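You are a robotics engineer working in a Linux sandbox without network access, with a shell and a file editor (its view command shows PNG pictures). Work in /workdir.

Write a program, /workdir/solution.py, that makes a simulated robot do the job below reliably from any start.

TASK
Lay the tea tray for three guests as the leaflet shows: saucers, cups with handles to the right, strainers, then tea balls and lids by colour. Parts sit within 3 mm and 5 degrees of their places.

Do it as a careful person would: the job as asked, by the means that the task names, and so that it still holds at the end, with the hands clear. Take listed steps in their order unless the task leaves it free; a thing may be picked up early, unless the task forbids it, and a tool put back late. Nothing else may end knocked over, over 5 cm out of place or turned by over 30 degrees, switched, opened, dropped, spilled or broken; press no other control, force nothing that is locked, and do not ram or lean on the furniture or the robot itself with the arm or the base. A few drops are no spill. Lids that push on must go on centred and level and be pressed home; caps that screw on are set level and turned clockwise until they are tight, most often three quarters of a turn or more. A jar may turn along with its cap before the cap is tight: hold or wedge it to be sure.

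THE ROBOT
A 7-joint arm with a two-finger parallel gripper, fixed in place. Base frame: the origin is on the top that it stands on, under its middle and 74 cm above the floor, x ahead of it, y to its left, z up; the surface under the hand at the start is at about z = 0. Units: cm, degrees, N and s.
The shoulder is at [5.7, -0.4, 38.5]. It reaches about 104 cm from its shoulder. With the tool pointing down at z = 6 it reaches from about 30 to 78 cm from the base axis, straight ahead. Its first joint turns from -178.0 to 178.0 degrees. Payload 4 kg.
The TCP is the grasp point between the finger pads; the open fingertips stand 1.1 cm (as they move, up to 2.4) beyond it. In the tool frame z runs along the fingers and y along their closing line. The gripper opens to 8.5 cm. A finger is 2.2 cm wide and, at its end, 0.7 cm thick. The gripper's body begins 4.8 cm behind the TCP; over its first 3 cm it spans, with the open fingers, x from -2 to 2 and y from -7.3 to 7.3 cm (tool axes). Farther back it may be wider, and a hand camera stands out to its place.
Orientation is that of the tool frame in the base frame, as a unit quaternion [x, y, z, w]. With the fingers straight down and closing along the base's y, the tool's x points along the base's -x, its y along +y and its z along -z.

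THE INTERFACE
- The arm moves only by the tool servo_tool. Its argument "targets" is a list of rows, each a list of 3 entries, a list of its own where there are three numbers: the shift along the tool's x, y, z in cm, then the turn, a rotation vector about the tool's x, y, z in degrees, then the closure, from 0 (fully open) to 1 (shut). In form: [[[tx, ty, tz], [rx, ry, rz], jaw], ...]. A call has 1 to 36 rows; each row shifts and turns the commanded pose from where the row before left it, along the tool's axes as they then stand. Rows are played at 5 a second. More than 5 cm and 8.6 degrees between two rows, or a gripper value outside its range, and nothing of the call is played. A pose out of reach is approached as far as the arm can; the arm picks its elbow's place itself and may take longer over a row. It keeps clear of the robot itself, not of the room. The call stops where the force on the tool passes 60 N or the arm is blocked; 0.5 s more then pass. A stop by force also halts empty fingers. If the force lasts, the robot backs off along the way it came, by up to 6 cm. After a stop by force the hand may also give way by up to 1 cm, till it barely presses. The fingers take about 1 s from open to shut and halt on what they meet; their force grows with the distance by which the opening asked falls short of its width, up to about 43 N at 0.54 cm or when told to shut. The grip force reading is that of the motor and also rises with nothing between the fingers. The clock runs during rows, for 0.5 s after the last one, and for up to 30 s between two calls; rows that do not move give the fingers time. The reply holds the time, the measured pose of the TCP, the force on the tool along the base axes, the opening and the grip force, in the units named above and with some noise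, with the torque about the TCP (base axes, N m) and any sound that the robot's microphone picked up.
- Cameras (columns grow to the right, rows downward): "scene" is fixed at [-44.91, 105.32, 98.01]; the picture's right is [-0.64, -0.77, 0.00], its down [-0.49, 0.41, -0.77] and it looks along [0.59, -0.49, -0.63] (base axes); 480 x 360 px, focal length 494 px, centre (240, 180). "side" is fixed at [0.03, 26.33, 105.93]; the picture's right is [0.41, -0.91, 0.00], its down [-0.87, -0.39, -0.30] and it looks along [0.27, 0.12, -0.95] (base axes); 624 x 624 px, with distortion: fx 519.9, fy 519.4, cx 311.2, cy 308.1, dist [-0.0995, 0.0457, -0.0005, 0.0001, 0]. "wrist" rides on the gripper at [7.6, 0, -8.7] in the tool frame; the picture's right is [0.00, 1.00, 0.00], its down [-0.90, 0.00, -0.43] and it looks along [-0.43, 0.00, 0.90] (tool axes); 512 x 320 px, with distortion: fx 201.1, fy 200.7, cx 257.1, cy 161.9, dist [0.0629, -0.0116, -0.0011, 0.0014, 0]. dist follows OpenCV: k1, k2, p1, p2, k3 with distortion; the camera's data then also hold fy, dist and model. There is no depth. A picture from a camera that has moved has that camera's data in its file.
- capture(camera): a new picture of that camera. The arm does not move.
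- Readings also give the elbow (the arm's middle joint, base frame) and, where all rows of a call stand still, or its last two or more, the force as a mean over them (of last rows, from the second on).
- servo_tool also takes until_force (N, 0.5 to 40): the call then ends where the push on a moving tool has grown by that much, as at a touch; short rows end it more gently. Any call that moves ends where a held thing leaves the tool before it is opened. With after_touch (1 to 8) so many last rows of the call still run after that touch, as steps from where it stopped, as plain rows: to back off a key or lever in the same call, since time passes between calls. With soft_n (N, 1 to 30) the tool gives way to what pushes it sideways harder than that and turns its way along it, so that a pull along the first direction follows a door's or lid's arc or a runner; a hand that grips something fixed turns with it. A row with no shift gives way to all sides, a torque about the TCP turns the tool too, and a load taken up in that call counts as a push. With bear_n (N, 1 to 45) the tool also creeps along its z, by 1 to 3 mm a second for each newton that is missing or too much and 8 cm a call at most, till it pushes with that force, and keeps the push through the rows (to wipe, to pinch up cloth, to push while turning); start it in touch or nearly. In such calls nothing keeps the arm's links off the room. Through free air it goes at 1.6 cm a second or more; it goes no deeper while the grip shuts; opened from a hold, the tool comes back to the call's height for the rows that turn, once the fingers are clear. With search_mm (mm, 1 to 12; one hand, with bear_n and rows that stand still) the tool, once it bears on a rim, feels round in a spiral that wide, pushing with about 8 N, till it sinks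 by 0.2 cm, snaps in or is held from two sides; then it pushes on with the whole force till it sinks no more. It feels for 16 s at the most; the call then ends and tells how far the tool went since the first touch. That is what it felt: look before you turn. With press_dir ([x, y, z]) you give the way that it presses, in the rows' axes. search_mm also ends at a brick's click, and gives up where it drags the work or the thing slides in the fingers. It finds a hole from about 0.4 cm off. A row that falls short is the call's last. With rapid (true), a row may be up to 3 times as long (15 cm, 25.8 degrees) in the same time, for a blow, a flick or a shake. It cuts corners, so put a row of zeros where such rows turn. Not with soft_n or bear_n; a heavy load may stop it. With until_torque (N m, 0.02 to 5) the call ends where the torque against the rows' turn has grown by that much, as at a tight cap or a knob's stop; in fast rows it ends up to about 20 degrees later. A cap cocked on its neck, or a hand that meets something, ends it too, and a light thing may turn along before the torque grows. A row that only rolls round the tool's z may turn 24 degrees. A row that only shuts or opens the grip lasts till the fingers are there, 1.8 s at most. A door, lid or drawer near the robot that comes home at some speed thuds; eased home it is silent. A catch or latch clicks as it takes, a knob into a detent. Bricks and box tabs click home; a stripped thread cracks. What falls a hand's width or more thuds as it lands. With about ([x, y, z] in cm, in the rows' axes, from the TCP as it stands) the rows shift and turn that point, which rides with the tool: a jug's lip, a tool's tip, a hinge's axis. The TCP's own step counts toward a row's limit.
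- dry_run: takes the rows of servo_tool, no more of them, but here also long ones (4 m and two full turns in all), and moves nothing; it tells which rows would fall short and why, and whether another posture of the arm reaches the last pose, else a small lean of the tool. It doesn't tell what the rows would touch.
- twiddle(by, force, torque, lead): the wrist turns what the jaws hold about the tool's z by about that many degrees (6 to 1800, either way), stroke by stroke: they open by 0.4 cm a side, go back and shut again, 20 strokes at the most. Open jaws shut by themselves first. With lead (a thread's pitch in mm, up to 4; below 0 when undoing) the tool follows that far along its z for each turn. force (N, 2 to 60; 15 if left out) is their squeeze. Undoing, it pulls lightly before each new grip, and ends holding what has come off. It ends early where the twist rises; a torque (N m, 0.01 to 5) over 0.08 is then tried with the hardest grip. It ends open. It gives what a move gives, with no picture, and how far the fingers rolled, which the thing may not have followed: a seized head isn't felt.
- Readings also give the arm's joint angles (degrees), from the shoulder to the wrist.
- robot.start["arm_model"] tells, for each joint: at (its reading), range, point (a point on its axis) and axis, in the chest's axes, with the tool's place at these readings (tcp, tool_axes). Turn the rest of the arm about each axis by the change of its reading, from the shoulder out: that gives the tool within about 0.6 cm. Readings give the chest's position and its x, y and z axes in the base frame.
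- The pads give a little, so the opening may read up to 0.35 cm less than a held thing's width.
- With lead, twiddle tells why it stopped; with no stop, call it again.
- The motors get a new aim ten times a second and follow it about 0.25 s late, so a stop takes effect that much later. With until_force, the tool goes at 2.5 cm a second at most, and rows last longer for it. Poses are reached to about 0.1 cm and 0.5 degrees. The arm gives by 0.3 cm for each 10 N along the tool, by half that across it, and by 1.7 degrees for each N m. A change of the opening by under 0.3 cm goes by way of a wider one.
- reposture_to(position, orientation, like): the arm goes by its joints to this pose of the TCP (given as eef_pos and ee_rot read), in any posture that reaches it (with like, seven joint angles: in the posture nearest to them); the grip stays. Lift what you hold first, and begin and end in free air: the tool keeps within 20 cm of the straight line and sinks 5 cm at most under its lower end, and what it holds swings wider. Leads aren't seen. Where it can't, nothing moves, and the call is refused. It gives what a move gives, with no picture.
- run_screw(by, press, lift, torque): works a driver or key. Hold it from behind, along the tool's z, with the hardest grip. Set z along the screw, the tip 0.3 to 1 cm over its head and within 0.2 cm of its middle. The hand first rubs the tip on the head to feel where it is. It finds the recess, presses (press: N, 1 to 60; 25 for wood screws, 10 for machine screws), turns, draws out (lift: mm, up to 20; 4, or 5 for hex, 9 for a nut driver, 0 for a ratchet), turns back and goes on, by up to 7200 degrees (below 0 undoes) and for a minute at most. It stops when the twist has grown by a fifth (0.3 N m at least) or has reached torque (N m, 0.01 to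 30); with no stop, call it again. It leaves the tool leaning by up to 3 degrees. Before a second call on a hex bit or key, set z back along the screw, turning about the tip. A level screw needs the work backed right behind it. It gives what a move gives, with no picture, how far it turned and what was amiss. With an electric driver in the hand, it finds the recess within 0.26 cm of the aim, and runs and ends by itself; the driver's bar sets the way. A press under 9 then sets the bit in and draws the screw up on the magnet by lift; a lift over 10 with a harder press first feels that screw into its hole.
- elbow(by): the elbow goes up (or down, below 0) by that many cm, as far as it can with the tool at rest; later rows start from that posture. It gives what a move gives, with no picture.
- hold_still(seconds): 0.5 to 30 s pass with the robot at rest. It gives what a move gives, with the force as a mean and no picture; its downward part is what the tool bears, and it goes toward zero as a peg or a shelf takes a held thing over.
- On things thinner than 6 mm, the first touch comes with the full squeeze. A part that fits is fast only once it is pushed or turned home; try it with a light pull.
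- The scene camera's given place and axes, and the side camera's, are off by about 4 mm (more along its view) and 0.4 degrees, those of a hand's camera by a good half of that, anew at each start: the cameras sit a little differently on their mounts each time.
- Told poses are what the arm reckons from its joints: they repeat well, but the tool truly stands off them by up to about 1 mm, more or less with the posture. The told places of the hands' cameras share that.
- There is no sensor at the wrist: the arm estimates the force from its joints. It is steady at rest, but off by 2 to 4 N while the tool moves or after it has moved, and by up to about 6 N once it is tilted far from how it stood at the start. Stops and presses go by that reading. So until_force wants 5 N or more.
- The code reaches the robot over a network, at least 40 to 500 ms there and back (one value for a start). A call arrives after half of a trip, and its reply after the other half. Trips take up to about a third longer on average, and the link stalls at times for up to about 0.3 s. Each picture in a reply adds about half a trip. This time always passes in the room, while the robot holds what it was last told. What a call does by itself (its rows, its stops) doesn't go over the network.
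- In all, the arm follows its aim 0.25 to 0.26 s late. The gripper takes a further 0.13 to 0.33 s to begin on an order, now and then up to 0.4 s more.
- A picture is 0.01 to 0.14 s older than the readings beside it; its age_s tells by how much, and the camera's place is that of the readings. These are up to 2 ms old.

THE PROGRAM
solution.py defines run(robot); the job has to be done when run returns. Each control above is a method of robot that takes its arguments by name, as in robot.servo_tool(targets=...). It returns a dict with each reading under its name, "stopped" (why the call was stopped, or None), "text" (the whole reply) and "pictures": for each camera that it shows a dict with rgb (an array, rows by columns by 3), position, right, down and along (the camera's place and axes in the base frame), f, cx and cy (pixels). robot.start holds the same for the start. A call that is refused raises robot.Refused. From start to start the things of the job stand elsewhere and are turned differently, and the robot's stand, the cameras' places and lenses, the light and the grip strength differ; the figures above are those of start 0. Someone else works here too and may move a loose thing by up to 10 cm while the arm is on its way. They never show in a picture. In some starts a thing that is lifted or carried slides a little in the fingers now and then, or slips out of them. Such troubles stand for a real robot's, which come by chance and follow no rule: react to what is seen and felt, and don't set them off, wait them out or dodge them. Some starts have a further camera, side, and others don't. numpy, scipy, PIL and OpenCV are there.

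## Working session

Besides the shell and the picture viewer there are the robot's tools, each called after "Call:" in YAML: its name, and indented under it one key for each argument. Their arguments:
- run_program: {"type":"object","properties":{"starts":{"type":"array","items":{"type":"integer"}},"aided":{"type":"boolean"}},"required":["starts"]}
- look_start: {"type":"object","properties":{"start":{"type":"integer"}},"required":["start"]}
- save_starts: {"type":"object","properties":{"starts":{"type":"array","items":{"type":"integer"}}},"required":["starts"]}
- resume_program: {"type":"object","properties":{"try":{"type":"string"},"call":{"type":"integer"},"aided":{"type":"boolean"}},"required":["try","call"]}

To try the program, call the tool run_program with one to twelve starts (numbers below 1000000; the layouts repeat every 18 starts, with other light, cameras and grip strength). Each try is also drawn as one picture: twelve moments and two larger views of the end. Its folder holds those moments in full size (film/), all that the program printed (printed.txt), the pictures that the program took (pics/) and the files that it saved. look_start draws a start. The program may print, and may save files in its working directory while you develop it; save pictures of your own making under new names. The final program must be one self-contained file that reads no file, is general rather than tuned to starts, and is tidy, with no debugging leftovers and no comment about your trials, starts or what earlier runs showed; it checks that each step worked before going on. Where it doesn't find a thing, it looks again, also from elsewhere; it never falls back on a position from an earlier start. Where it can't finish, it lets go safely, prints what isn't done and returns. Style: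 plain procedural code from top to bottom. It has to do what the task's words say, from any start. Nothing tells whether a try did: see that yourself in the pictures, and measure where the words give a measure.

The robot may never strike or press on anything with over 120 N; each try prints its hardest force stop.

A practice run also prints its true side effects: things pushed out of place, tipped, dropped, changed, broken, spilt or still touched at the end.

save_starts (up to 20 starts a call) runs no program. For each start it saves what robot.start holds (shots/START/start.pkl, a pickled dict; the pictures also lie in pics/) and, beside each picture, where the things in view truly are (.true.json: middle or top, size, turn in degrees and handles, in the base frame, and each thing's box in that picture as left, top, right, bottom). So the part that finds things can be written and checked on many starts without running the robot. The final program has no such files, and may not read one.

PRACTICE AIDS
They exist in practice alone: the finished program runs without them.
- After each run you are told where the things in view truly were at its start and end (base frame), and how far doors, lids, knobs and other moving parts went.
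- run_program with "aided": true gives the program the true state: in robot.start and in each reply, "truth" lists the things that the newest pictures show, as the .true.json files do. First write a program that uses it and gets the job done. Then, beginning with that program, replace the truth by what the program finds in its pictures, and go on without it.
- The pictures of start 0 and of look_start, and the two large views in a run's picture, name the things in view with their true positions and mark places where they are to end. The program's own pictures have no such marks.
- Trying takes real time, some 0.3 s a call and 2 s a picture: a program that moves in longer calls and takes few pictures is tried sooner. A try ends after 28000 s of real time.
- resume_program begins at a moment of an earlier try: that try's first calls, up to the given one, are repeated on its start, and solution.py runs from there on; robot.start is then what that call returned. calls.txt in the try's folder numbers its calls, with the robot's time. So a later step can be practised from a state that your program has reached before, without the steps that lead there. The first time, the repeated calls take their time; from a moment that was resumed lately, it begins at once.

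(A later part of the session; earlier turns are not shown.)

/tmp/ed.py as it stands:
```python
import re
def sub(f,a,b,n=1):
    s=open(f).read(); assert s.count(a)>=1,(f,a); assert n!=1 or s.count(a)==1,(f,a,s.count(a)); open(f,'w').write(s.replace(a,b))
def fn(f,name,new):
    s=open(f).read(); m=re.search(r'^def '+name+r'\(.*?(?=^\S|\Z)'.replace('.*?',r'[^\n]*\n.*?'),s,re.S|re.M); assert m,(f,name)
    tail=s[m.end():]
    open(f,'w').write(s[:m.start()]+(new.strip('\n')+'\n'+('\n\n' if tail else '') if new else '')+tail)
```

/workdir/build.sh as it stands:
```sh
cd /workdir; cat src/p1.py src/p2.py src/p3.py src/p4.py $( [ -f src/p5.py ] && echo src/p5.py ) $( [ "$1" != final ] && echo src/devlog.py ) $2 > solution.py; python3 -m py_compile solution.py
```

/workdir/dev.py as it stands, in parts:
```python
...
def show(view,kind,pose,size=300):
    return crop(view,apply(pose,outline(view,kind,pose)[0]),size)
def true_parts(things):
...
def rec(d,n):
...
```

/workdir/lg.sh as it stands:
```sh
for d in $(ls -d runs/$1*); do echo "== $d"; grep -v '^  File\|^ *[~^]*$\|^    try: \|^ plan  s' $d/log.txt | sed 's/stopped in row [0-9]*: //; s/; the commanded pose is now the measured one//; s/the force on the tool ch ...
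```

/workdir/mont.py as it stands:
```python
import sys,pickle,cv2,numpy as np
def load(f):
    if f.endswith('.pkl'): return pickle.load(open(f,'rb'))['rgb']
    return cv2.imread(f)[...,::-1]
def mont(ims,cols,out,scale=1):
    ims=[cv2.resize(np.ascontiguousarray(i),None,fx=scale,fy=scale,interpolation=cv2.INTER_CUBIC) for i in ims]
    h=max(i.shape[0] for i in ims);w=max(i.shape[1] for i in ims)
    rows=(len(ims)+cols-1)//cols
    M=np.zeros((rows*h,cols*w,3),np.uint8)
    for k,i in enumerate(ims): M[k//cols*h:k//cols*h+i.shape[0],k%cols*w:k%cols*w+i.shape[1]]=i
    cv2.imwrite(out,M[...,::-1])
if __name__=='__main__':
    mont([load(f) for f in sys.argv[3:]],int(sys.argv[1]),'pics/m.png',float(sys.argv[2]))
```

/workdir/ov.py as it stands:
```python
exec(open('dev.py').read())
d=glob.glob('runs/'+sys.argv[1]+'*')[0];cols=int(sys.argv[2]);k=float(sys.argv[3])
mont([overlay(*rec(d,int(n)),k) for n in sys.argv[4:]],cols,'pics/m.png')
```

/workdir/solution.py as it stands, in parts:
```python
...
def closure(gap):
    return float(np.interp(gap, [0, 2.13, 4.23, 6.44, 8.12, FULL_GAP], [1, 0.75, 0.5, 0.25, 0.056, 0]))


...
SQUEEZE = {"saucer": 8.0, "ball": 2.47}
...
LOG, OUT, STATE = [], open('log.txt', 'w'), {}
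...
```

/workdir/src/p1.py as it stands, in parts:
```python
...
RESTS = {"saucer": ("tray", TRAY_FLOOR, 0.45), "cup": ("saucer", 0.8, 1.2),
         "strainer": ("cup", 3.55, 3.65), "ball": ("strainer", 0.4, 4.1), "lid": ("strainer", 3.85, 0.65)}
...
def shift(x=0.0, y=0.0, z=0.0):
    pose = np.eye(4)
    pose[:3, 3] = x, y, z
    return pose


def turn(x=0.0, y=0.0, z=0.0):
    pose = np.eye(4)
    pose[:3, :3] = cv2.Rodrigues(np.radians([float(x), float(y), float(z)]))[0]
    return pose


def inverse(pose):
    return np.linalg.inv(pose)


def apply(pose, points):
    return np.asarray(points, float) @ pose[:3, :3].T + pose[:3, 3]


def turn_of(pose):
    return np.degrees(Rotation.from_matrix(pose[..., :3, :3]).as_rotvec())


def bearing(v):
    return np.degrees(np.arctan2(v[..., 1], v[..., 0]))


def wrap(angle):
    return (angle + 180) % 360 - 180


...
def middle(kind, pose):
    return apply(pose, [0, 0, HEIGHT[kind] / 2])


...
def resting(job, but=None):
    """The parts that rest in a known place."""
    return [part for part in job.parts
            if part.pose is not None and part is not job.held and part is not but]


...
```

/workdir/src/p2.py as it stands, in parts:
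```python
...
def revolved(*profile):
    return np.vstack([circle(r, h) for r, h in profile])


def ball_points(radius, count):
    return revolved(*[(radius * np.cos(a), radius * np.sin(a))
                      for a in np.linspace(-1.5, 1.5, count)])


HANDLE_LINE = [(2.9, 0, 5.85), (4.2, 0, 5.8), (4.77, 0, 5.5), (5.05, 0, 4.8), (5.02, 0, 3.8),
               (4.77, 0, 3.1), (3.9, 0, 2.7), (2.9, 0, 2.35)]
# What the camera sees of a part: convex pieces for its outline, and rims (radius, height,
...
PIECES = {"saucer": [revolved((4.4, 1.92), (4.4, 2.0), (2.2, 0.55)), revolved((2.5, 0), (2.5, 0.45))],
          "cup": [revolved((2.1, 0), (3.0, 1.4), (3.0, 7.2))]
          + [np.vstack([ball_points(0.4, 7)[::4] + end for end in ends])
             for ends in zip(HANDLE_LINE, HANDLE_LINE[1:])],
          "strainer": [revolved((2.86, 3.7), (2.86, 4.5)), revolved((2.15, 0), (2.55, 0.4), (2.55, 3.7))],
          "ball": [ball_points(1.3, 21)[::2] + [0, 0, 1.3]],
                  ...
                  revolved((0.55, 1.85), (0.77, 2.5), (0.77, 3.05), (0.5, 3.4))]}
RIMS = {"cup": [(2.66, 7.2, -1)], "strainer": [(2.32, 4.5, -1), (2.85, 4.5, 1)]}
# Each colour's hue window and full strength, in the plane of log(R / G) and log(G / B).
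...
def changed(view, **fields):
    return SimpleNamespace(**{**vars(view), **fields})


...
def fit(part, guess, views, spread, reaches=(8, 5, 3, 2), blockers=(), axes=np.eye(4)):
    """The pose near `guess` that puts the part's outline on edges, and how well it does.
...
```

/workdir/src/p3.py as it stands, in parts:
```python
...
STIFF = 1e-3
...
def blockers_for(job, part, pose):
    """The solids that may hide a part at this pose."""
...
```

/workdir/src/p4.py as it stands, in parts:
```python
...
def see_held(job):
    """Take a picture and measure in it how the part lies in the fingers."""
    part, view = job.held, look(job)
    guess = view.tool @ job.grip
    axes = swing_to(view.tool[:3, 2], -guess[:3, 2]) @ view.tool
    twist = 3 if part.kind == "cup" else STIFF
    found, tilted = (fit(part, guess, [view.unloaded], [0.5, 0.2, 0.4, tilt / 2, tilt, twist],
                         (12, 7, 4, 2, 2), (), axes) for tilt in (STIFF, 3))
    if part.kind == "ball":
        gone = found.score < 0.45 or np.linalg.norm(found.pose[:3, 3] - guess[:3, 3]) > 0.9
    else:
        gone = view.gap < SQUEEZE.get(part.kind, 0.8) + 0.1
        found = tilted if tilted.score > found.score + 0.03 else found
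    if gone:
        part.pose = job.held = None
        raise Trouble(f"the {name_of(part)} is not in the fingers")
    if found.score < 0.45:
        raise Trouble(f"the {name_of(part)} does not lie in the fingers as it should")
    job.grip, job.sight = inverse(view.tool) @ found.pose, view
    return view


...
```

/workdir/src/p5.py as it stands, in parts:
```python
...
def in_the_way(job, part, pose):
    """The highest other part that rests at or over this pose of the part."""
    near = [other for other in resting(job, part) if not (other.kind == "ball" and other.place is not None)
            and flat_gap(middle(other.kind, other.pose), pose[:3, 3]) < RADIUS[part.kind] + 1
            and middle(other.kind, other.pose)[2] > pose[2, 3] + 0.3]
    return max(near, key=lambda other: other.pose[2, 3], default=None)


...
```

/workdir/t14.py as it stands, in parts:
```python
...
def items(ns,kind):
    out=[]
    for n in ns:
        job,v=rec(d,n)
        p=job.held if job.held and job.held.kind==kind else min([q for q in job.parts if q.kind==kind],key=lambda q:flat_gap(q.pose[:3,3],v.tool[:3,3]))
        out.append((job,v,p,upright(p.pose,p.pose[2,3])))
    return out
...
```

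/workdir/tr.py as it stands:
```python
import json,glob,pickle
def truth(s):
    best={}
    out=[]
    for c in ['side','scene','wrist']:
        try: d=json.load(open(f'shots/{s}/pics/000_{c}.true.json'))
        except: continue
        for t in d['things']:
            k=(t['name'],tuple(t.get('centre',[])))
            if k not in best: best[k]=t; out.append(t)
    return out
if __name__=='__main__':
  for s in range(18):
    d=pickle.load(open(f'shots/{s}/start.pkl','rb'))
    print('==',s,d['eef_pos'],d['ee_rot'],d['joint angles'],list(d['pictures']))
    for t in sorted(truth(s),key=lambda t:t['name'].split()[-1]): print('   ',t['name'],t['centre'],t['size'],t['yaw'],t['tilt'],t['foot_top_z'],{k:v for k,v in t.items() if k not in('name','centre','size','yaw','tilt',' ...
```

```bash
cd /workdir; sh lg.sh 019_start4 | grep -A6 'HOVER.*cup' | cut -c1-150; cat > t19.py <<'E'
exec(open('dev.py').read())
rows=[]
for d in sorted(glob.glob('runs/019*')):
    for n in range(0,50):
        job,v=rec(d,n);T=pickle.load(open(f'{d}/v{n:03d}.pkl','rb'))['truth']
        if n<8: continue
        for q in true_parts(T):
            if q.kind!='cup': continue
            p=[p for p in job.parts if p.kind=='cup' and p.colour==q.colour][0]
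            if np.linalg.norm(v.pose[:3,3]-middle('cup',q.pose))>24: continue
            r=fit(p,q.pose,[v.unloaded if p is job.held else v],[.5,.5,.05,STIFF,STIFF,5],(6,3,2),() if p is job.held else blockers_for(job,p,q.pose))
            if r.seen>.85:
                eye=apply(inverse(q.pose),v.pose[:3,3])
                print(d[-6:],n,q.colour,'held' if p is job.held else '    ','eye %4.0f %4.0f %3.0f'%(bearing(eye),np.hypot(*eye[:2]),eye[2]),'s %.2f'%r.score,'yaw %.1f'%wrap(bearing(r.pose[:3,0])-q.t['yaw']),apply(inverse(q.pose),r.pose[:3,3]))
E
python3 t19.py | head -70
```

```text
HOVER yellow cup [29.1 3.7 0.9] polar [ 9. 23. 7. -52. 9. 7.] t 160.6
 refit yellow cup v26 s0.84/1.00 d [-0.03 0.09 0. ] err [-0.15 0.02 0. ] tilt 0.0/0 yaw -1.6
 held v27 s0.82/1.00 0.83 d [-0.04 0.03 -0.09] [ 0.1 -0. 0.4] err [-0.25 0.05 0.06] tilt 0.6/1 yaw -2.0 gap 5.88 25.7
 held v28 s0.88/1.00 0.89 d [ 0.03 0.02 -0. ] [-0. 0. -0.2] err [-0.16 -0. 0.1 ] tilt 0.4/0 yaw -1.4 gap 5.88 25.9
 refit saucer v28 s0.99/0.85 d [-0.01 0.03 0.05] err [-0.08 -0.03 0.05] tilt 0.0/0
 held v29 s0.83/1.00 0.83 d [ 0. 0. -0.01] [-0. 0. -0.1] err [-0.14 0.04 0.08] tilt 0.4/0 yaw -1.3 gap 5.88 25.6
 touch 0.05 [0.2, 0.3, 1.2] [ 61. 60. 8. -113. 11. -4.]
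--
HOVER red cup [40.6 20. 0.9] polar [ 30. 40. 7. -77. 0. -0.] t 192.4
 refit red cup v31 s0.89/1.00 d [-0.08 0.03 0.02] err [-0.16 0.04 0.02] tilt 0.0/0 yaw -0.6
 held v32 s0.84/1.00 0.85 d [ 0. 0.04 -0.05] [-0. 0. 0.4] err [-0.22 0.01 0.07] tilt 0.8/1 yaw -1.6 gap 5.95 25.6
 held v33 s0.83/1.00 0.84 d [-0.01 -0.01 0.02] [ 0. -0. -0.2] err [-0.16 -0.06 -0.04] tilt 0.4/0 yaw -1.1 gap 5.95 25.6
 refit saucer v33 s0.98/1.00 d [0.03 0.02 0.05] err [-0.02 -0.05 0.05] tilt 0.0/0
 held v34 s0.81/1.00 0.82 d [ 0.02 -0. -0.02] [ 0. -0. -0.1] err [-0.16 0. 0.06] tilt 0.4/1 yaw -1.5 gap 5.95 25.3
 touch 0.03 [0.4, -0.6, 0.8] [ 55. 52. 9. -101. -0. 0.]
--
HOVER green cup [45.1 5.8 0.9] polar [ 8. 40. 7. 46. 0. 0.] t 222.1
 refit green cup v36 s0.87/1.00 d [-0.01 0.02 -0.03] err [-0.08 -0.07 -0.03] tilt 0.0/0 yaw -1.0
 held v37 s0.87/1.00 0.87 d [-0.01 0.06 -0.05] [ 0. -0. -0.6] err [-0.14 -0.09 -0.02] tilt 0.6/1 yaw -0.9 gap 5.92 25.8
 held v38 s0.86/1.00 0.87 d [ 0.05 -0.02 -0.04] [-0. 0. 0.7] err [-0.11 0.02 0.07] tilt 0.4/0 yaw -1.0 gap 5.92 25.7
 refit saucer v38 s0.97/1.00 d [0.04 0.04 0.06] err [-0.04 -0.06 0.06] tilt 0.0/0
 held v39 s0.86/1.00 0.86 d [0.07 0. 0.3 ] [ 0. -0. -1.] err [-0.15 -0.08 0.16] tilt 0.1/1 yaw -1.4 gap 5.88 25.5
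 touch 0.11 [0.2, -1.6, 0.2] [ 47. 44. 9. -101. 0. 0.]
start1 23 yellow      eye   36   10  19 s 0.91 yaw -0.9 [-0.2  -0.12 -0.  ]
start1 24 yellow held eye   36    9  14 s 0.85 yaw -1.1 [-0.18 -0.05  0.04]
start1 25 yellow held eye   35    9  14 s 0.86 yaw -1.6 [-0.12 -0.12  0.06]
start1 26 yellow held eye   35    9  14 s 0.81 yaw -1.3 [-0.21 -0.16  0.1 ]
start1 27 yellow      eye   34   10  20 s 0.82 yaw -1.2 [-0.11 -0.1   0.03]
start1 28 red      eye   42    7  21 s 0.88 yaw -0.8 [-0.17 -0.11  0.03]
start1 29 red held eye   42    7  15 s 0.84 yaw -1.4 [-0.09 -0.07  0.04]
start1 30 red held eye   41    7  15 s 0.80 yaw -1.1 [-0.12 -0.12  0.07]
start1 31 red held eye   42    7  15 s 0.74 yaw -1.2 [-0.12 -0.14  0.03]
start1 32 red      eye   41    7  21 s 0.88 yaw -0.5 [-0.07 -0.16  0.04]
start1 33 green      eye   37    7  21 s 0.86 yaw -0.3 [-0.18 -0.03 -0.03]
start1 34 green held eye   37    7  15 s 0.87 yaw -0.9 [-0.12  0.02  0.06]
start1 35 green held eye   35    7  15 s 0.85 yaw -1.5 [-0.14 -0.14  0.05]
start1 36 green held eye   37    7  15 s 0.85 yaw -1.2 [-0.17 -0.03  0.06]
start1 37 green      eye   36    7  21 s 0.87 yaw 0.2 [-0.14 -0.14  0.  ]
start1 40 yellow      eye -174    0  25 s 0.78 yaw 0.2 [-0.02 -0.05  0.04]
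start1 45 red      eye  145    5  24 s 0.83 yaw -0.3 [ 0.01 -0.12  0.04]
start3 23 yellow      eye   34   10  19 s 0.88 yaw -1.0 [ 0.02 -0.11  0.01]
start3 24 yellow held eye   35    9  13 s 0.82 yaw -1.4 [-0.02 -0.05  0.04]
start3 25 yellow held eye   35    9  13 s 0.89 yaw -1.2 [ 0.   -0.07  0.02]
start3 26 yellow held eye   35    9  13 s 0.86 yaw -1.1 [-0.1  -0.12  0.04]
start3 27 yellow      eye   34   11  19 s 0.86 yaw -1.3 [ 0.01 -0.08 -0.  ]
start3 28 red      eye   42    8  21 s 0.92 yaw -1.0 [-0.01 -0.06  0.02]
start3 29 red held eye   41    7  15 s 0.87 yaw -2.0 [ 0.01 -0.09 -0.01]
start3 30 red held eye   41    7  15 s 0.86 yaw -0.9 [ 0.02 -0.09 -0.  ]
start3 31 red held eye   41    8  15 s 0.85 yaw -1.5 [ 0.07 -0.02  0.02]
start3 32 red      eye   42    8  21 s 0.91 yaw -0.2 [-0.02 -0.09  0.01]
start3 33 green      eye  179    8  21 s 0.88 yaw -0.7 [0.04 0.07 0.04]
start3 34 green held eye  180    8  15 s 0.88 yaw -0.1 [0.03 0.04 0.03]
start3 35 green held eye -180    8  15 s 0.85 yaw 0.6 [0.1  0.04 0.05]
start3 36 green held eye  179    8  15 s 0.86 yaw 0.2 [0.05 0.01 0.06]
start3 37 green      eye  180    8  21 s 0.91 yaw -0.0 [0.09 0.06 0.03]
start3 40 yellow      eye -120    0  25 s 0.86 yaw -0.1 [ 0.06 -0.02  0.03]
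start3 45 red      eye  143    5  23 s 0.91 yaw -0.1 [ 0.02 -0.02  0.03]
start4 26 yellow      eye   35   11  19 s 0.83 yaw -1.5 [-0.05 -0.11 -0.  ]
start4 27 yellow held eye   34    9  13 s 0.79 yaw -1.5 [-0.11 -0.24  0.05]
start4 28 yellow held eye   36    9  13 s 0.86 yaw -1.4 [-0.04 -0.15  0.07]
start4 29 yellow held eye   36    9  13 s 0.81 yaw -0.6 [-0.1  -0.15  0.04]
start4 30 yellow      eye   36   10  19 s 0.83 yaw -0.6 [-0.05 -0.21 -0.01]
start4 31 red      eye   41    7  21 s 0.88 yaw -0.6 [-0.04 -0.14  0.02]
start4 32 red held eye   42    7  15 s 0.83 yaw -1.7 [-0.04 -0.17  0.05]
start4 33 red held eye   41    7  15 s 0.83 yaw -0.8 [ 0.06 -0.12 -0.02]
start4 34 red held eye   41    7  15 s 0.77 yaw -0.8 [-0.06 -0.17  0.  ]
start4 35 red      eye   41    7  21 s 0.90 yaw -1.0 [-0.01 -0.14 -0.01]
start4 36 green      eye   37    7  21 s 0.87 yaw -1.0 [-0.1  -0.02 -0.03]
start4 37 green held eye   37    7  15 s 0.86 yaw -0.8 [-0.14 -0.    0.  ]
start4 38 green held eye   36    7  15 s 0.86 yaw -1.0 [-0.05 -0.12  0.03]
start4 39 green held eye   34    7  15 s 0.82 yaw -1.5 [ 0.01 -0.15  0.1 ]
start4 40 green      eye   34    7  21 s 0.86 yaw -0.6 [-0.02 -0.21 -0.02]
start4 41 green      eye   41    4  23 s 0.86 yaw -0.6 [ 0.02 -0.17  0.  ]
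start4 44 yellow      eye  173    1  24 s 0.83 yaw 0.6 [ 0.07 -0.14  0.04]
start4 49 red      eye  169    0  25 s 0.87 yaw -0.3 [ 0.01 -0.09 -0.03]
```

```bash
cd /workdir; cat > t18.py <<'E'
exec(open('dev.py').read())
ims=[]
for d,n in (('019_start3',24),('019_start3',30),('019_start4',28),('019_start3',39),('019_start3',54),('019_start3',49)):
    job,v=rec('runs/'+d,n);p=job.held;u=v.unloaded
    g=shift(*p.pose[:3,3])@turn(z=bearing(p.pose[:3,0]))
    if p.kind=='cup':
        T=pickle.load(open(f'runs/{d}/v{n:03d}.pkl','rb'))['truth'];q=[q for q in true_parts(T) if q.kind=='cup' and q.colour==p.colour][0];g=q.pose
    r=fit(p,g,[u],[.5,.5,.3,STIFF,STIFF,STIFF],(8,4,2,2));print(r.score)
    ims.append(show(u,p.kind,r.pose,500))
mont(ims,3,'pics/m.png')
E
python3 t18.py
```

```text
0.7667604415768721
0.828516007603192
0.8029024175314601
0.8657597251606602
0.851479467813003
0.8235920013319914
```

View /workdir/pics/m.png

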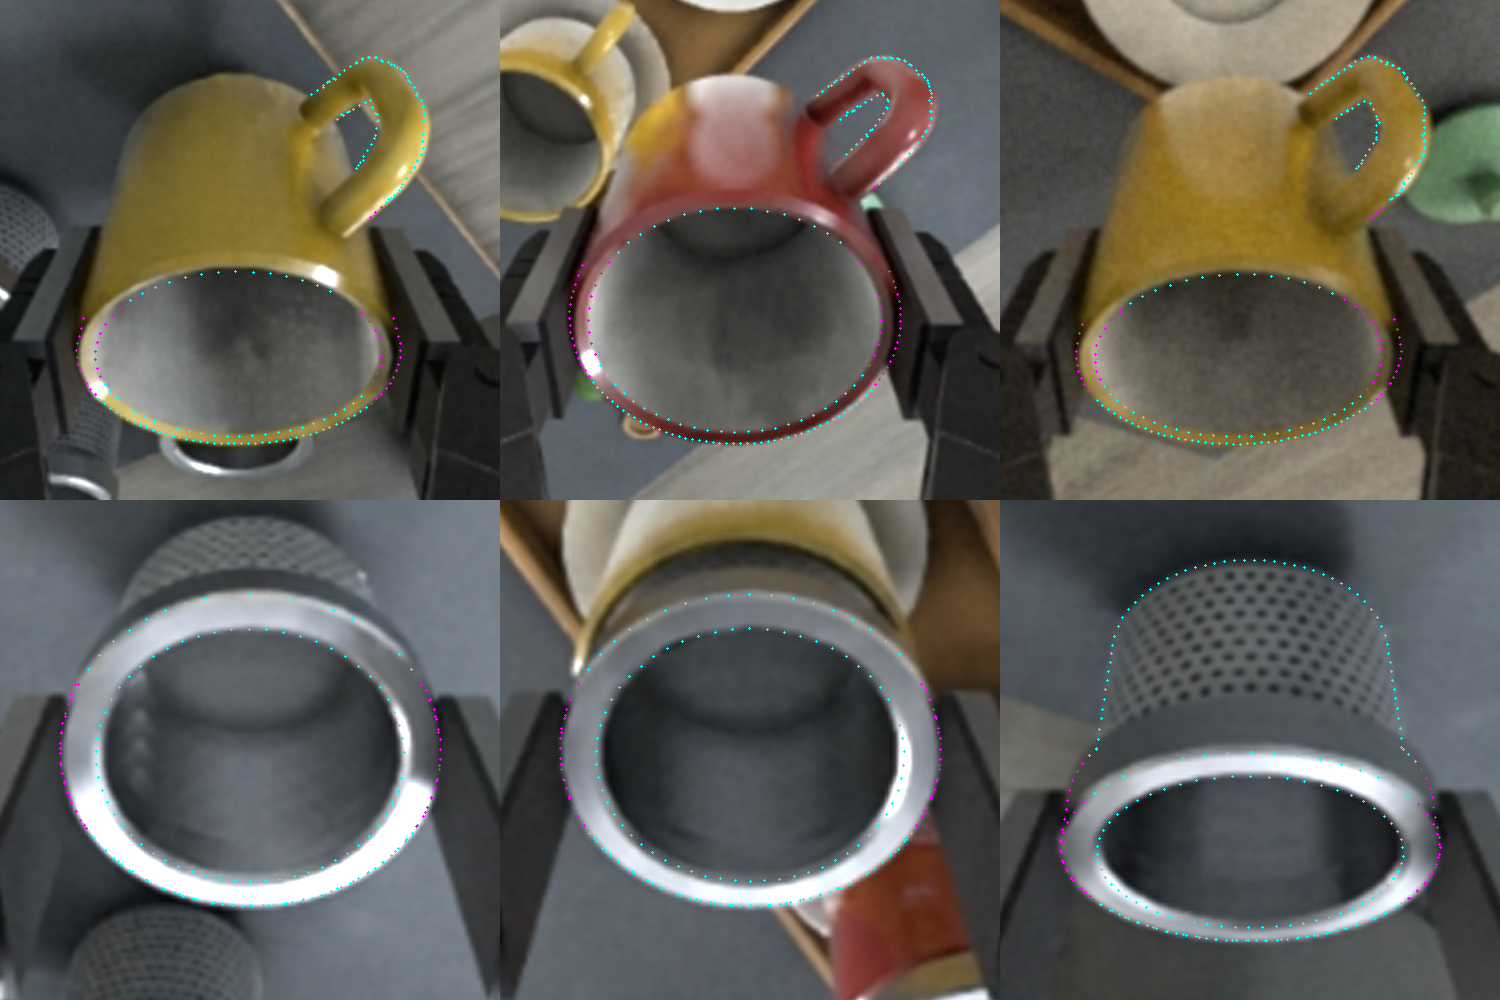

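```bash
cd /workdir; cat > t19.py <<'E'
exec(open('dev.py').read())
data=[]
for d in sorted(glob.glob('runs/019*')):
    for n in range(8,50):
        job,v=rec(d,n);T=pickle.load(open(f'{d}/v{n:03d}.pkl','rb'))['truth']
        for q in true_parts(T):
            if q.kind!='cup': continue
            p=[p for p in job.parts if p.kind=='cup' and p.colour==q.colour][0]
            if np.linalg.norm(v.pose[:3,3]-middle('cup',q.pose))>24 or q.tilt>0: continue
            u=v.unloaded if p is job.held else v
            r=fit(p,q.pose,[u],[.5,.5,.05,STIFF,STIFF,STIFF],(6,3,2),() if p is job.held else blockers_for(job,p,q.pose))
            if r.seen>.97: data.append((p,r.pose,changed(u,picture=None,unloaded=None,tones={p.colour:u.tones[p.colour]})))
print(len(data))
def build(x):
    line=[(a,0,b) for a,b in x[:16].reshape(8,2)]
    PIECES['cup']=[revolved((2.1,0),(x[17],1.4),(x[17],7.2))]+[np.vstack([ball_points(x[16],7)[::4]+e for e in ends]) for ends in zip(line,line[1:])]
    RIMS['cup']=[(x[18],7.2,-1)]
def obj(x,free=False):
    build(x);rs=[fit(p,g,[u],[.5,.5,.05,STIFF,STIFF,5 if free else STIFF],(3,2) if free else (2,)) for p,g,u in data]
    if free: 
        y=[wrap(bearing(r.pose[:3,0])-bearing(g[:3,0])) for r,(p,g,u) in zip(rs,data)];print('yaw',np.mean(y).round(2),np.std(y).round(2),np.mean([r.score for r in rs]))
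    return np.mean([r.score for r in rs])
x=np.r_[np.array(HANDLE_LINE)[:,::2].ravel(),.4,3.0,2.66];best=obj(x);obj(x,True)
dirs=[np.r_[np.tile([1,0],8)*np.repeat([0,1,1,1,1,1,1,0],2),0,0,0]]+[np.eye(19)[i]*(.5 if i>=16 else 1) for i in range(19) if i not in(0,14)]
for step in (.08,.05,.03):
    for dd in dirs:
        for s in (1,-1):
            imp=False
            while True:
                f=obj(x+s*step*dd)
                if f>best+3e-4: best,x,imp=f,x+s*step*dd,True
                else: break
            if imp: break
    print(step,best,x.round(2).tolist());obj(x,True)
E
time python3 t19.py
```

```text
45
yaw -0.76 0.55 0.8594505775591638
0.08 0.8655376009584594 [2.9, 5.93, 4.76, 5.8, 4.93, 5.5, 5.05, 5.12, 4.94, 3.8, 4.77, 3.18, 3.66, 2.7, 2.9, 2.51, 0.4, 3.0, 2.66]
yaw -0.11 0.37 0.8720499793139331
0.05 0.8705602053481025 [2.9, 5.98, 4.66, 5.8, 4.93, 5.5, 5.05, 5.12, 4.94, 3.8, 4.77, 3.18, 3.66, 2.7, 2.9, 2.51, 0.4, 3.02, 2.66]
yaw -0.2 0.37 0.8814896141733107
0.03 0.8741827132079515 [2.9, 6.01, 4.66, 5.83, 4.93, 5.5, 5.05, 5.12, 4.97, 3.77, 4.77, 3.18, 3.69, 2.7, 2.9, 2.51, 0.38, 3.01, 2.66]
yaw -0.2 0.35 0.8830608710559479
real	0m35.681s
user	0m35.524s
sys	0m0.208s
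```

```bash
cd /workdir; sh lg.sh 019 | grep 'INPLACE.*cup'; cat > /tmp/e7.py <<'E'
exec(open('/tmp/ed.py').read())
sub('src/p2.py','''HANDLE_LINE = [(2.9, 0, 5.85), (4.2, 0, 5.8), (4.77, 0, 5.5), (5.05, 0, 4.8), (5.02, 0, 3.8),
               (4.77, 0, 3.1), (3.9, 0, 2.7), (2.9, 0, 2.35)]''','''HANDLE_LINE = [(2.9, 0, 5.98), (4.65, 0, 5.82), (4.93, 0, 5.5), (5.05, 0, 5.1), (4.98, 0, 3.8),
               (4.77, 0, 3.18), (3.7, 0, 2.7), (2.9, 0, 2.5)]''')
sub('src/p2.py','ball_points(0.4, 7)','ball_points(0.39, 7)')
sub('src/p5.py','''    near = [other for other in resting(job, part) if not (other.kind == "ball" and other.place is not None)
            and flat_gap''','''    under = ["ball"] + list(RESTS)[:list(RESTS).index(part.kind)]
    near = [other for other in resting(job, part) if (other.place is None or other.kind not in under)
            and flat_gap''')
E
python3 /tmp/e7.py; cat > t20.py <<'E'
exec(open('dev.py').read())
data=[]
for d in sorted(glob.glob('runs/019*')):
    for n in range(36,90):
        job,v=rec(d,n);T=pickle.load(open(f'{d}/v{n:03d}.pkl','rb'))['truth']
        for q in true_parts(T):
            if q.kind!='strainer' or q.tilt>0: continue
            p=min([p for p in job.parts if p.kind=='strainer' and p.pose is not None],key=lambda p:np.linalg.norm(p.pose[:3,3]-q.pose[:3,3]))
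            if np.linalg.norm(v.pose[:3,3]-middle('strainer',q.pose))>20: continue
            u=v.unloaded if p is job.held else v
            g=q.pose.copy()
            if p is not job.held: g[2,3]=min((0,.9,5.85),key=lambda z:abs(z-g[2,3]))
            r=fit(p,g,[u],[.5,.5,.1 if p is job.held else .02,STIFF,STIFF,STIFF],(6,3,2),() if p is job.held else blockers_for(job,p,q.pose))
            if r.seen>.9 and len(data)<70 and n%2: data.append((p,r.pose,changed(u,picture=None,unloaded=None,tones=None),p is job.held,g))
print(len(data),sum(d[3] for d in data))
def build(x):
    PIECES['strainer']=[revolved((x[0],x[1]),(x[2],x[3])),revolved((x[4],0),(x[5],x[6]),(2.55,3.7))]
    RIMS['strainer']=[(x[7],x[8],-1),(x[9],x[10],1)]
def obj(x,free=False):
    build(x);t=3 if free else STIFF
    rs=[fit(p,g,[u],[.5,.5,.1 if h else .02,t,t,STIFF],(4,3,2) if free else (2,)) for p,g,u,h,_ in data]
    if free:
        for H in (0,1):
            e=[np.r_[turn_of(turn(z=-bearing(u.pose[:3,3]-g[:3,3]))@r.pose@inverse(g)@turn(z=bearing(u.pose[:3,3]-g[:3,3])))[:2],apply(turn(z=-bearing(u.pose[:3,3]-g[:3,3])),middle('strainer',r.pose)-middle('strainer',g0))] for r,(p,g,u,h,g0) in zip(rs,data) if h==H]
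            print(H,np.mean(e,0),np.std(e,0),np.mean([r.score for r in rs]).round(3))
    return np.mean([r.score for r in rs])
x=np.array([2.86,3.7,2.86,4.5,2.15,2.55,.4,2.32,4.5,2.85,4.5]);best=obj(x);obj(x,True)
for step in (.06,.03,.02):
    for dd in np.eye(11):
        for s in (1,-1):
            imp=False
            while True:
                f=obj(x+s*step*dd)
                if f>best+3e-4: best,x,imp=f,x+s*step*dd,True
                else: break
            if imp: break
    print(step,best,x.round(2).tolist());obj(x,True)
E
time python3 t20.py
```

```text
 INPLACE yellow cup [-0.07 0.11 -0. ] tilt 0.2 yaw 0.7
 INPLACE red cup [0.05 0.08 0.03] tilt 0.1 yaw 1.3
 INPLACE green cup [-0.03 0.13 -0.04] tilt 1.0 yaw 0.9
 INPLACE yellow cup [-0.04 -0.01 -0.03] tilt 0.3 yaw 0.6
 INPLACE red cup [-0.1 0.01 0.01] tilt 0.4 yaw 0.5
 INPLACE green cup [-0.01 -0.06 0.01] tilt 0.8 yaw 0.0
 INPLACE yellow cup [-0.01 0.03 -0.04] tilt 0.2 yaw 0.9
 INPLACE red cup [ 0.05 0.01 -0.03] tilt 0.6 yaw 0.2
 INPLACE green cup [-0.09 0.13 -0.05] tilt 0.9 yaw 0.9
35 19
0 [ 0.18  2.06 -0.11 -0.02  0.02] [0.78 0.62 0.06 0.06 0.01] 0.877
1 [-0.36  1.41 -0.12 -0.01 -0.  ] [0.54 0.73 0.04 0.03 0.03] 0.877
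0.06 0.8729390881038519 [2.92, 3.7, 2.86, 4.5, 2.15, 2.55, 0.4, 2.32, 4.38, 2.91, 4.44]
0 [-0.06  0.54 -0.1  -0.02  0.02] [0.65 0.48 0.06 0.06 0.01] 0.887
1 [-0.16  0.58 -0.16 -0.01 -0.03] [0.32 0.81 0.05 0.03 0.04] 0.887
0.03 0.8765767972721104 [2.95, 3.7, 2.86, 4.5, 2.15, 2.61, 0.4, 2.32, 4.38, 2.91, 4.44]
0 [-0.04  0.54 -0.1  -0.02  0.02] [0.65 0.48 0.06 0.06 0.  ] 0.89
1 [-0.16  0.65 -0.18 -0.01 -0.04] [0.31 0.71 0.05 0.03 0.03] 0.89
0.02 0.8778643107122833 [2.95, 3.7, 2.88, 4.5, 2.15, 2.61, 0.4, 2.32, 4.38, 2.91, 4.46]
0 [-0.06  0.23 -0.08 -0.02  0.01] [0.67 0.43 0.06 0.06 0.  ] 0.891
1 [-0.15  0.68 -0.2  -0.01 -0.07] [0.31 0.74 0.05 0.03 0.04] 0.891
real	0m10.687s
user	0m10.709s
sys	0m0.160s
```

```bash
cd /workdir; python3 - <<'E'
s=open('t20.py').read()
s=s[:s.index('x=np.array')].replace("t=3 if free else STIFF","t=3 if free==1 else STIFF")+'''
for x in ([2.86,3.7,2.86,4.5,2.15,2.55,.4,2.32,4.5,2.85,4.5],[2.92,3.7,2.87,4.5,2.15,2.57,.4,2.32,4.38,2.9,4.45],[2.92,3.7,2.87,4.5,2.15,2.57,.4,2.28,4.42,2.88,4.5],[2.92,3.7,2.87,4.5,2.15,2.57,.4,2.26,4.42,2.9,4.47]):
    print(x);obj(x,1);obj(x,2)
'''
exec(s)
E
```

```text
35 19
[2.86, 3.7, 2.86, 4.5, 2.15, 2.55, 0.4, 2.32, 4.5, 2.85, 4.5]
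0 [ 0.18  2.06 -0.11 -0.02  0.02] [0.78 0.62 0.06 0.06 0.01] 0.877
1 [-0.36  1.41 -0.12 -0.01 -0.  ] [0.54 0.73 0.04 0.03 0.03] 0.877
0 [-0.    0.   -0.06 -0.02  0.03] [0.   0.   0.05 0.05 0.01] 0.837
1 [-0.    0.   -0.05 -0.    0.05] [0.   0.   0.05 0.04 0.03] 0.837
[2.92, 3.7, 2.87, 4.5, 2.15, 2.57, 0.4, 2.32, 4.38, 2.9, 4.45]
0 [-0.05  0.61 -0.1  -0.02  0.02] [0.71 0.48 0.06 0.06 0.01] 0.89
1 [-0.18  0.68 -0.17 -0.01 -0.04] [0.34 0.82 0.05 0.03 0.04] 0.89
0 [-0.    0.   -0.08 -0.02  0.02] [0.   0.   0.06 0.05 0.01] 0.876
1 [-0.    0.   -0.13 -0.   -0.01] [0.   0.   0.07 0.04 0.03] 0.876
[2.92, 3.7, 2.87, 4.5, 2.15, 2.57, 0.4, 2.28, 4.42, 2.88, 4.5]
0 [-0.1   1.51 -0.1  -0.01  0.02] [0.58 0.64 0.06 0.06 0.01] 0.89
1 [-0.12  1.15 -0.14 -0.   -0.03] [0.26 0.79 0.05 0.04 0.03] 0.89
0 [-0.    0.   -0.05 -0.01  0.03] [0.   0.   0.05 0.05 0.01] 0.863
1 [-0.    0.   -0.07 -0.    0.03] [0.   0.   0.07 0.04 0.03] 0.863
[2.92, 3.7, 2.87, 4.5, 2.15, 2.57, 0.4, 2.26, 4.42, 2.9, 4.47]
0 [-0.28  1.25 -0.09 -0.02  0.02] [0.41 0.7  0.06 0.05 0.  ] 0.869
1 [ 0.01  1.03 -0.13 -0.   -0.02] [0.22 0.63 0.05 0.04 0.03] 0.869
0 [-0.    0.   -0.06 -0.01  0.03] [0.   0.   0.05 0.05 0.01] 0.849
1 [ 0.    0.   -0.07 -0.    0.03] [0.   0.   0.07 0.04 0.03] 0.849
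```

```bash
cd /workdir; cat > /tmp/e8.py <<'E'
exec(open('/tmp/ed.py').read())
sub('src/p2.py','''[revolved((2.86, 3.7), (2.86, 4.5)), revolved((2.15, 0), (2.55, 0.4), (2.55, 3.7))]''','''[revolved((2.92, 3.7), (2.87, 4.5)), revolved((2.15, 0), (2.55, 0.4), (2.55, 3.7))]''')
sub('src/p2.py','[(2.32, 4.5, -1), (2.85, 4.5, 1)]','[(2.28, 4.42, -1), (2.88, 4.5, 1)]')
sub('src/p4.py','tilted.score > found.score + 0.03','tilted.score > found.score + 0.06')
E
python3 /tmp/e8.py; head -30 runs/019_start3/calls.txt | cut -c1-150; grep -c capture runs/019_start3/calls.txt; ls runs/019_start3/v*.pkl | wc -l; sh lg.sh 019_start1 | grep -B8 -A12 '!!' | cut -c1-150;  sh lg.sh 019_start4 | grep -B3 -A6 '!! hover' | cut -c1-150; grep MOVED runs/019*/log.txt
```

```text
1 6.6 s servo_tool
2 6.7 s capture
3 11.5 s servo_tool
4 11.6 s capture
5 16.8 s servo_tool
6 16.9 s capture
7 20.5 s servo_tool
8 20.6 s capture
9 25.0 s servo_tool
10 25.1 s capture
11 28.5 s servo_tool
12 28.5 s capture
13 32.0 s servo_tool
14 32.0 s capture
15 35.9 s servo_tool
16 36.0 s capture
17 49.8 s servo_tool
18 49.8 s capture
19 54.7 s servo_tool
20 56.3 s servo_tool
21 57.9 s servo_tool
22 57.9 s capture
23 59.4 s servo_tool
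24 63.3 s servo_tool
25 63.3 s capture
26 65.8 s servo_tool
27 65.8 s capture
28 67.5 s servo_tool
29 70.5 s servo_tool
30 71.7 s servo_tool
118
118
 PUTAWAY strainer
 spare [36.73 9.26 0.9 ] tilt 0 cost [0.] [17. 32. 7. 1. -0. -0.]
 held v85 s0.85/1.00 0.89 d [-0.24 0.05 0.16] [-0.9 -1.6 -0. ] err [-0.15 -0.04 -0.04] tilt 1.7/0 gap 5.73 22.2
 touch -0.02 [1.5, 0.6, 0.7] [17. 32. 7. 1. 1. -2.]
 review lost [] v87
 found [] v87
HOVER strainer [36.8 9.3 0.9] polar [17. 32. 7. 1. 0. 0.] t 745.0
 refit strainer v88 s0.94/1.00 d [0.05 0.1 0.06] err [-0.04 -0.02 -0.01] tilt 0.1/0
!! see_held: the strainer is not in the fingers
 review lost [' strainer'] v91
 found [(' strainer', [32.5, 13.4, 0.9], 'err [-0.01 0.05 -0.05] tilt 0.0/0')] v91
HOVER strainer [32.5 13.4 0.9] polar [27. 30. 7. -3. 0. 0.] t 776.0
 refit strainer v92 s0.95/1.00 d [-0.02 -0.01 0.05] err [-0.03 0.04 0. ] tilt 0.0/0
 held v93 s0.85/1.00 0.89 d [-0.22 0.09 0.08] [-1.1 -1.8 -0. ] err [-0.18 -0.06 -0.07] tilt 2.6/0 gap 5.76 22.9
 held v94 s0.92/1.00 0.92 d [ 0.03 0.01 -0.04] [0. 0. 0.] err [-0.11 -0.07 -0.05] tilt 0.1/2 gap 5.76 22.0
 refit yellow cup v94 s0.88/1.00 d [ 0. 0.05 -0.02] err [-0.04 0.02 0.06] tilt 0.0/0 yaw 0.3
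 held v95 s0.93/1.00 0.93 d [ 0.01 -0. -0.01] [0. 0. 0.] err [-0.11 -0.06 -0.02] tilt 0.1/2 gap 5.76 22.5
 touch 0.03 [1.4, -0.5, -0.5] [58. 60. 12. 2. 1. -2.]
 refit strainer v96 s0.83/1.00 d [-0.14 0.02 0.17] err [-0.06 0.09 0.23] tilt 0.7/0
 INPLACE strainer [-0.07 0.14 0.17] tilt 0.7 
ASIDE strainer
 found [] v85
HOVER strainer [35.4 11.1 1.1] polar [21. 31. 7. -3. 0. 0.] t 563.5
 refit strainer v86 s0.35/1.00 d [ 0.07 0.13 -0. ] err [-5.59 -3.45 0.11] tilt 0.1/0
!! hover: the strainer is not where it was
 review lost [' strainer'] v88
 found [(' strainer', [41.0, 14.5, 0.9], 'err [-0.1 -0.15 -0.05] tilt 0.0/0')] v88
HOVER strainer [41. 14.5 0.9] polar [23. 38. 7. 1. -0. -0.] t 577.3
 refit strainer v89 s0.85/1.00 d [0.04 0.04 0.05] err [-0.05 -0.11 0. ] tilt 0.0/0
 held v90 s0.81/1.00 0.86 d [-0.2 0.05 0.11] [-0.8 -2.2 -0. ] err [-0.23 -0.15 -0.07] tilt 2.5/1 gap 5.8 26.0
 held v91 s0.91/1.00 0.94 d [ 0.02 0.03 -0.08] [0. 0. 0.] err [-0.08 -0.26 0.03] tilt 0.3/3 gap 5.8 25.6
```

```bash
cd /workdir; python3 ov.py 019_start1 2 1 88 89 90 91; cat > resume.py <<'E'
# usage: resume.py RUN_startS N [extra.py]: builds solution.py with the state of picture N, prints the call number
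import sys,pickle,base64,os,numpy as np
d,n='runs/'+sys.argv[1],int(sys.argv[2])
p=pickle.load(open(f'{d}/v{n:03d}.pkl','rb'))
L=lambda a: None if a is None else np.asarray(a).tolist()
st={k:L(p[k]) for k in ('mount','told_mount','camera_offset','grey','tray','room','grip')}
st['parts']=[(k,c,L(q),h,pl) for (k,c,q,h),pl in zip(p['parts'],p['places'])]
calls=[l.split()[0] for l in open(d+'/calls.txt') if 'capture' in l]
src='''
ST=%r
def restore(job):
    job.now=job.robot.hold_still(seconds=0.5)
    for k,v in ST.items():
        if k!='parts': setattr(job,k,None if v is None else np.array(v))
    job.jaw=closure(job.now['finger_gap'])
    for part,(k,c,q,h,pl) in zip(job.parts,ST['parts']):
        part.pose,part.place=None if q is None else np.array(q),pl
        if h: job.held,job.jaw=part,closure(SQUEEZE.get(k,0))
    STATE['job']=job
def survey(job):
    restore(job)
    if 'experiment' in globals(): experiment(job)
_run2=run
def run(robot):
    robot.start.update(eef_pos=[0,0,0],ee_rot=[0,0,0,1]);_run2(robot)
'''%st
open('/tmp/res.py','w').write(src+(open(sys.argv[3]).read() if len(sys.argv)>3 else ''))
os.system('sh build.sh dev /tmp/res.py');print('call',calls[n])
E
python3 resume.py 019_start3 52
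```

```text
call 169
```

View /workdir/pics/m.png

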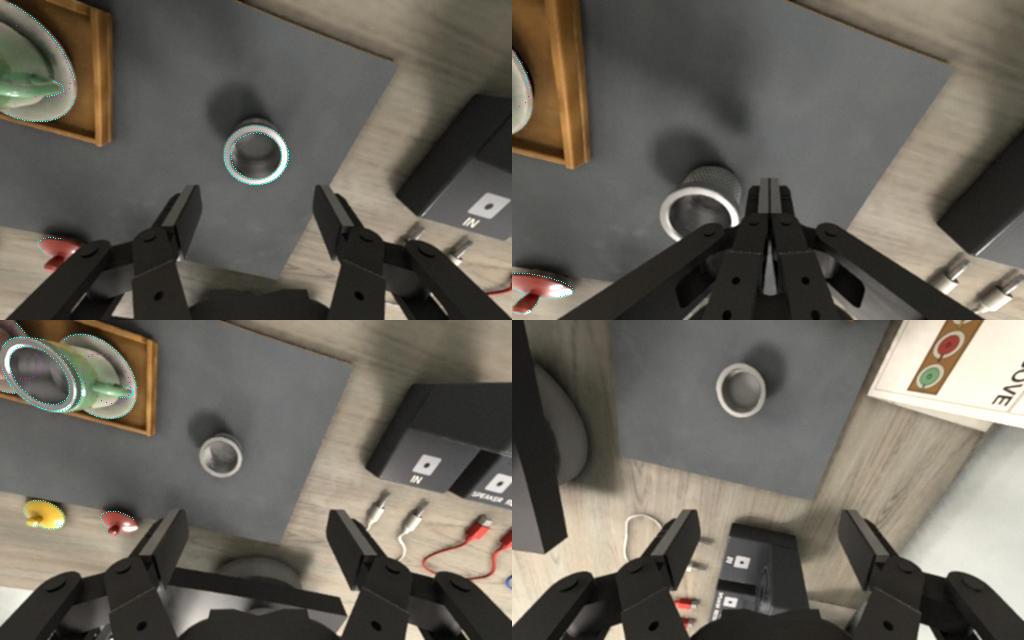

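Call:
resume_program:
  try: "019_start3"
  call: 169
  aided: true

```text
start 3: the program ran to its end; ended at 676 s after 184 calls; force stops 0; side effects: none; picture: runs/020_start3/film.png
truly, at the start (base frame, cm): bamboo tea tray middle [37.8, 40.0, 2.4], turned -90.0 degrees; saucer middle [41.8, 75.0, 1.9], turned -90.0 degrees; yellow tea cup middle [30.9, 1.1, 4.5], turned -74.0 degrees; tea strainer middle [32.3, 12.0, 3.2], turned 133.0 degrees; yellow tea ball middle [16.2, 58.4, 2.2], turned -178.0 degrees; yellow cup lid middle [8.2, 50.3, 1.7], turned -105.0 degrees; saucer middle [31.0, 75.4, 1.9], turned 83.0 degrees; red tea cup middle [42.3, 16.2, 4.5], turned -90.0 degrees; tea strainer middle [22.3, 19.0, 3.2], turned -90.0 degrees; red tea ball middle [18.9, 63.3, 2.2], turned 81.0 degrees; red cup lid middle [22.5, 32.4, 2.6], turned 175.0 degrees; saucer middle [40.3, 63.5, 1.9], turned -90.0 degrees; green tea cup middle [46.8, 5.5, 4.5], turned 138.0 degrees; tea strainer middle [21.3, 9.5, 3.2], turned -90.0 degrees; green tea ball middle [25.6, 64.8, 2.2], turned 95.0 degrees; green cup lid middle [22.8, 48.4, 2.6], turned -120.0 degrees
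truly, at the end (base frame, cm): bamboo tea tray middle [37.8, 40.0, 2.4], turned -90.0 degrees; saucer middle [37.6, 29.6, 2.5], turned -156.0 degrees; yellow tea cup middle [37.7, 49.2, 5.9], turned -88.0 degrees; tea strainer middle [37.7, 50.5, 8.1], turned 169.0 degrees; yellow tea ball middle [37.7, 50.6, 7.6], turned 164.0 degrees; yellow cup lid middle [8.2, 50.3, 1.7], turned -105.0 degrees; saucer middle [37.6, 40.0, 2.5], turned 12.0 degrees; red tea cup middle [37.6, 38.7, 5.9], turned -89.0 degrees; tea strainer middle [37.6, 40.0, 8.1], turned -84.0 degrees; red tea ball middle [18.9, 63.3, 2.2], turned 81.0 degrees; red cup lid middle [22.5, 32.4, 2.6], turned 175.0 degrees; saucer middle [37.6, 50.4, 2.5], turned -156.0 degrees; green tea cup middle [37.6, 28.4, 5.9], turned -90.0 degrees; tea strainer middle [37.5, 29.5, 8.1], turned -91.0 degrees; green tea ball middle [25.6, 64.8, 2.2], turned 95.0 degrees; green cup lid middle [22.8, 48.4, 2.6], turned -120.0 degrees
Looking again: the yellow ball does not show in its place.
Looking again: no ball is to be seen.
Looking again: the yellow ball is not where it was.
Looking again: no ball is to be seen.
Looking again: the yellow ball is not where it was.
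Looking again: no ball is to be seen.
Looking again: the yellow ball is not where it was.
Stopped: the ball could not be laid.
```

```bash
cd /workdir; sh lg.sh 020 | cut -c1-170 | head -40; python3 ov.py 020 2 1.5 2 3 4 5 6 7
```

```text
== runs/020_start3
 refit strainer v0 s0.87/1.00 d [-0.01 -0. 0.02] err [0.04 0.04 0.06] tilt 0.0/0
 INPLACE strainer [-0.11 -0.01 0.02] tilt 0.0 
HOVER yellow ball [16.2 58.4 1. ] polar [80. 59. 4. -2. -0. -0.] t 324.7
 refit yellow ball v1 s0.99/1.00 d [ 0.03 0.02 -0. ] err [ 0.05 -0.02 0.11] tilt 0.0/0
 held v2 s0.98/1.00 0.98 d [-0.08 0.02 0.19] [-0. -0. 0.] err [ 0.01 -0.09 -0.07] tilt 0.0/2 gap 2.55 1.6
 held v3 s0.94/1.00 0.94 d [-0. 0.01 -0.02] [0. 0. 0.] err [-0.01 -0.12 -0.06] tilt 0.2/2 gap 2.55 1.3
 refit strainer v3 s0.90/1.00 d [-0.01 -0.04 0.04] err [ 0.01 -0.06 0.06] tilt 0.0/0
 held v4 s0.93/1.00 0.93 d [-0.02 -0.01 0.02] [0. 0. 0.] err [ 0.02 -0.15 -0.04] tilt 0.1/2 gap 2.55 1.7
 refit yellow ball v5 s0.00/0.00 d [0. 0. 0.] err [ 0.01 -0.14 -0.01] tilt 0.0/1
!! lay: the yellow ball does not show in its place
 review lost ['yellow ball'] v7
 found [] v7
 found [] v8
 found [] v9
 found [] v10
 found [] v11
 found [] v12
 found [] v13
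 found [] v14
 found [] v15
 found [] v16
 found [] v17
 found [] v18
 found [] v19
 found [] v20
!! do_step: no ball is to be seen
 review lost ['yellow ball'] v22
 found [] v22
 found [('yellow ball', [10.6, 49.2, 0.9], 'err [-27.11 -1.38 -5.37] tilt 0.0/1')] v23
HOVER yellow ball [10.6 49.2 0.9] polar [85. 49. 4. 71. -0. 0.] t 430.7
 refit yellow ball v24 s0.16/1.00 d [0.43 0.14 0. ] err [-26.67 -1.24 -5.37] tilt 0.0/1
!! hover: the yellow ball is not where it was
 review lost ['yellow ball'] v26
 found [] v26
 found [] v27
 found [] v28
 found [] v29
 found [] v30
 found [] v31
```

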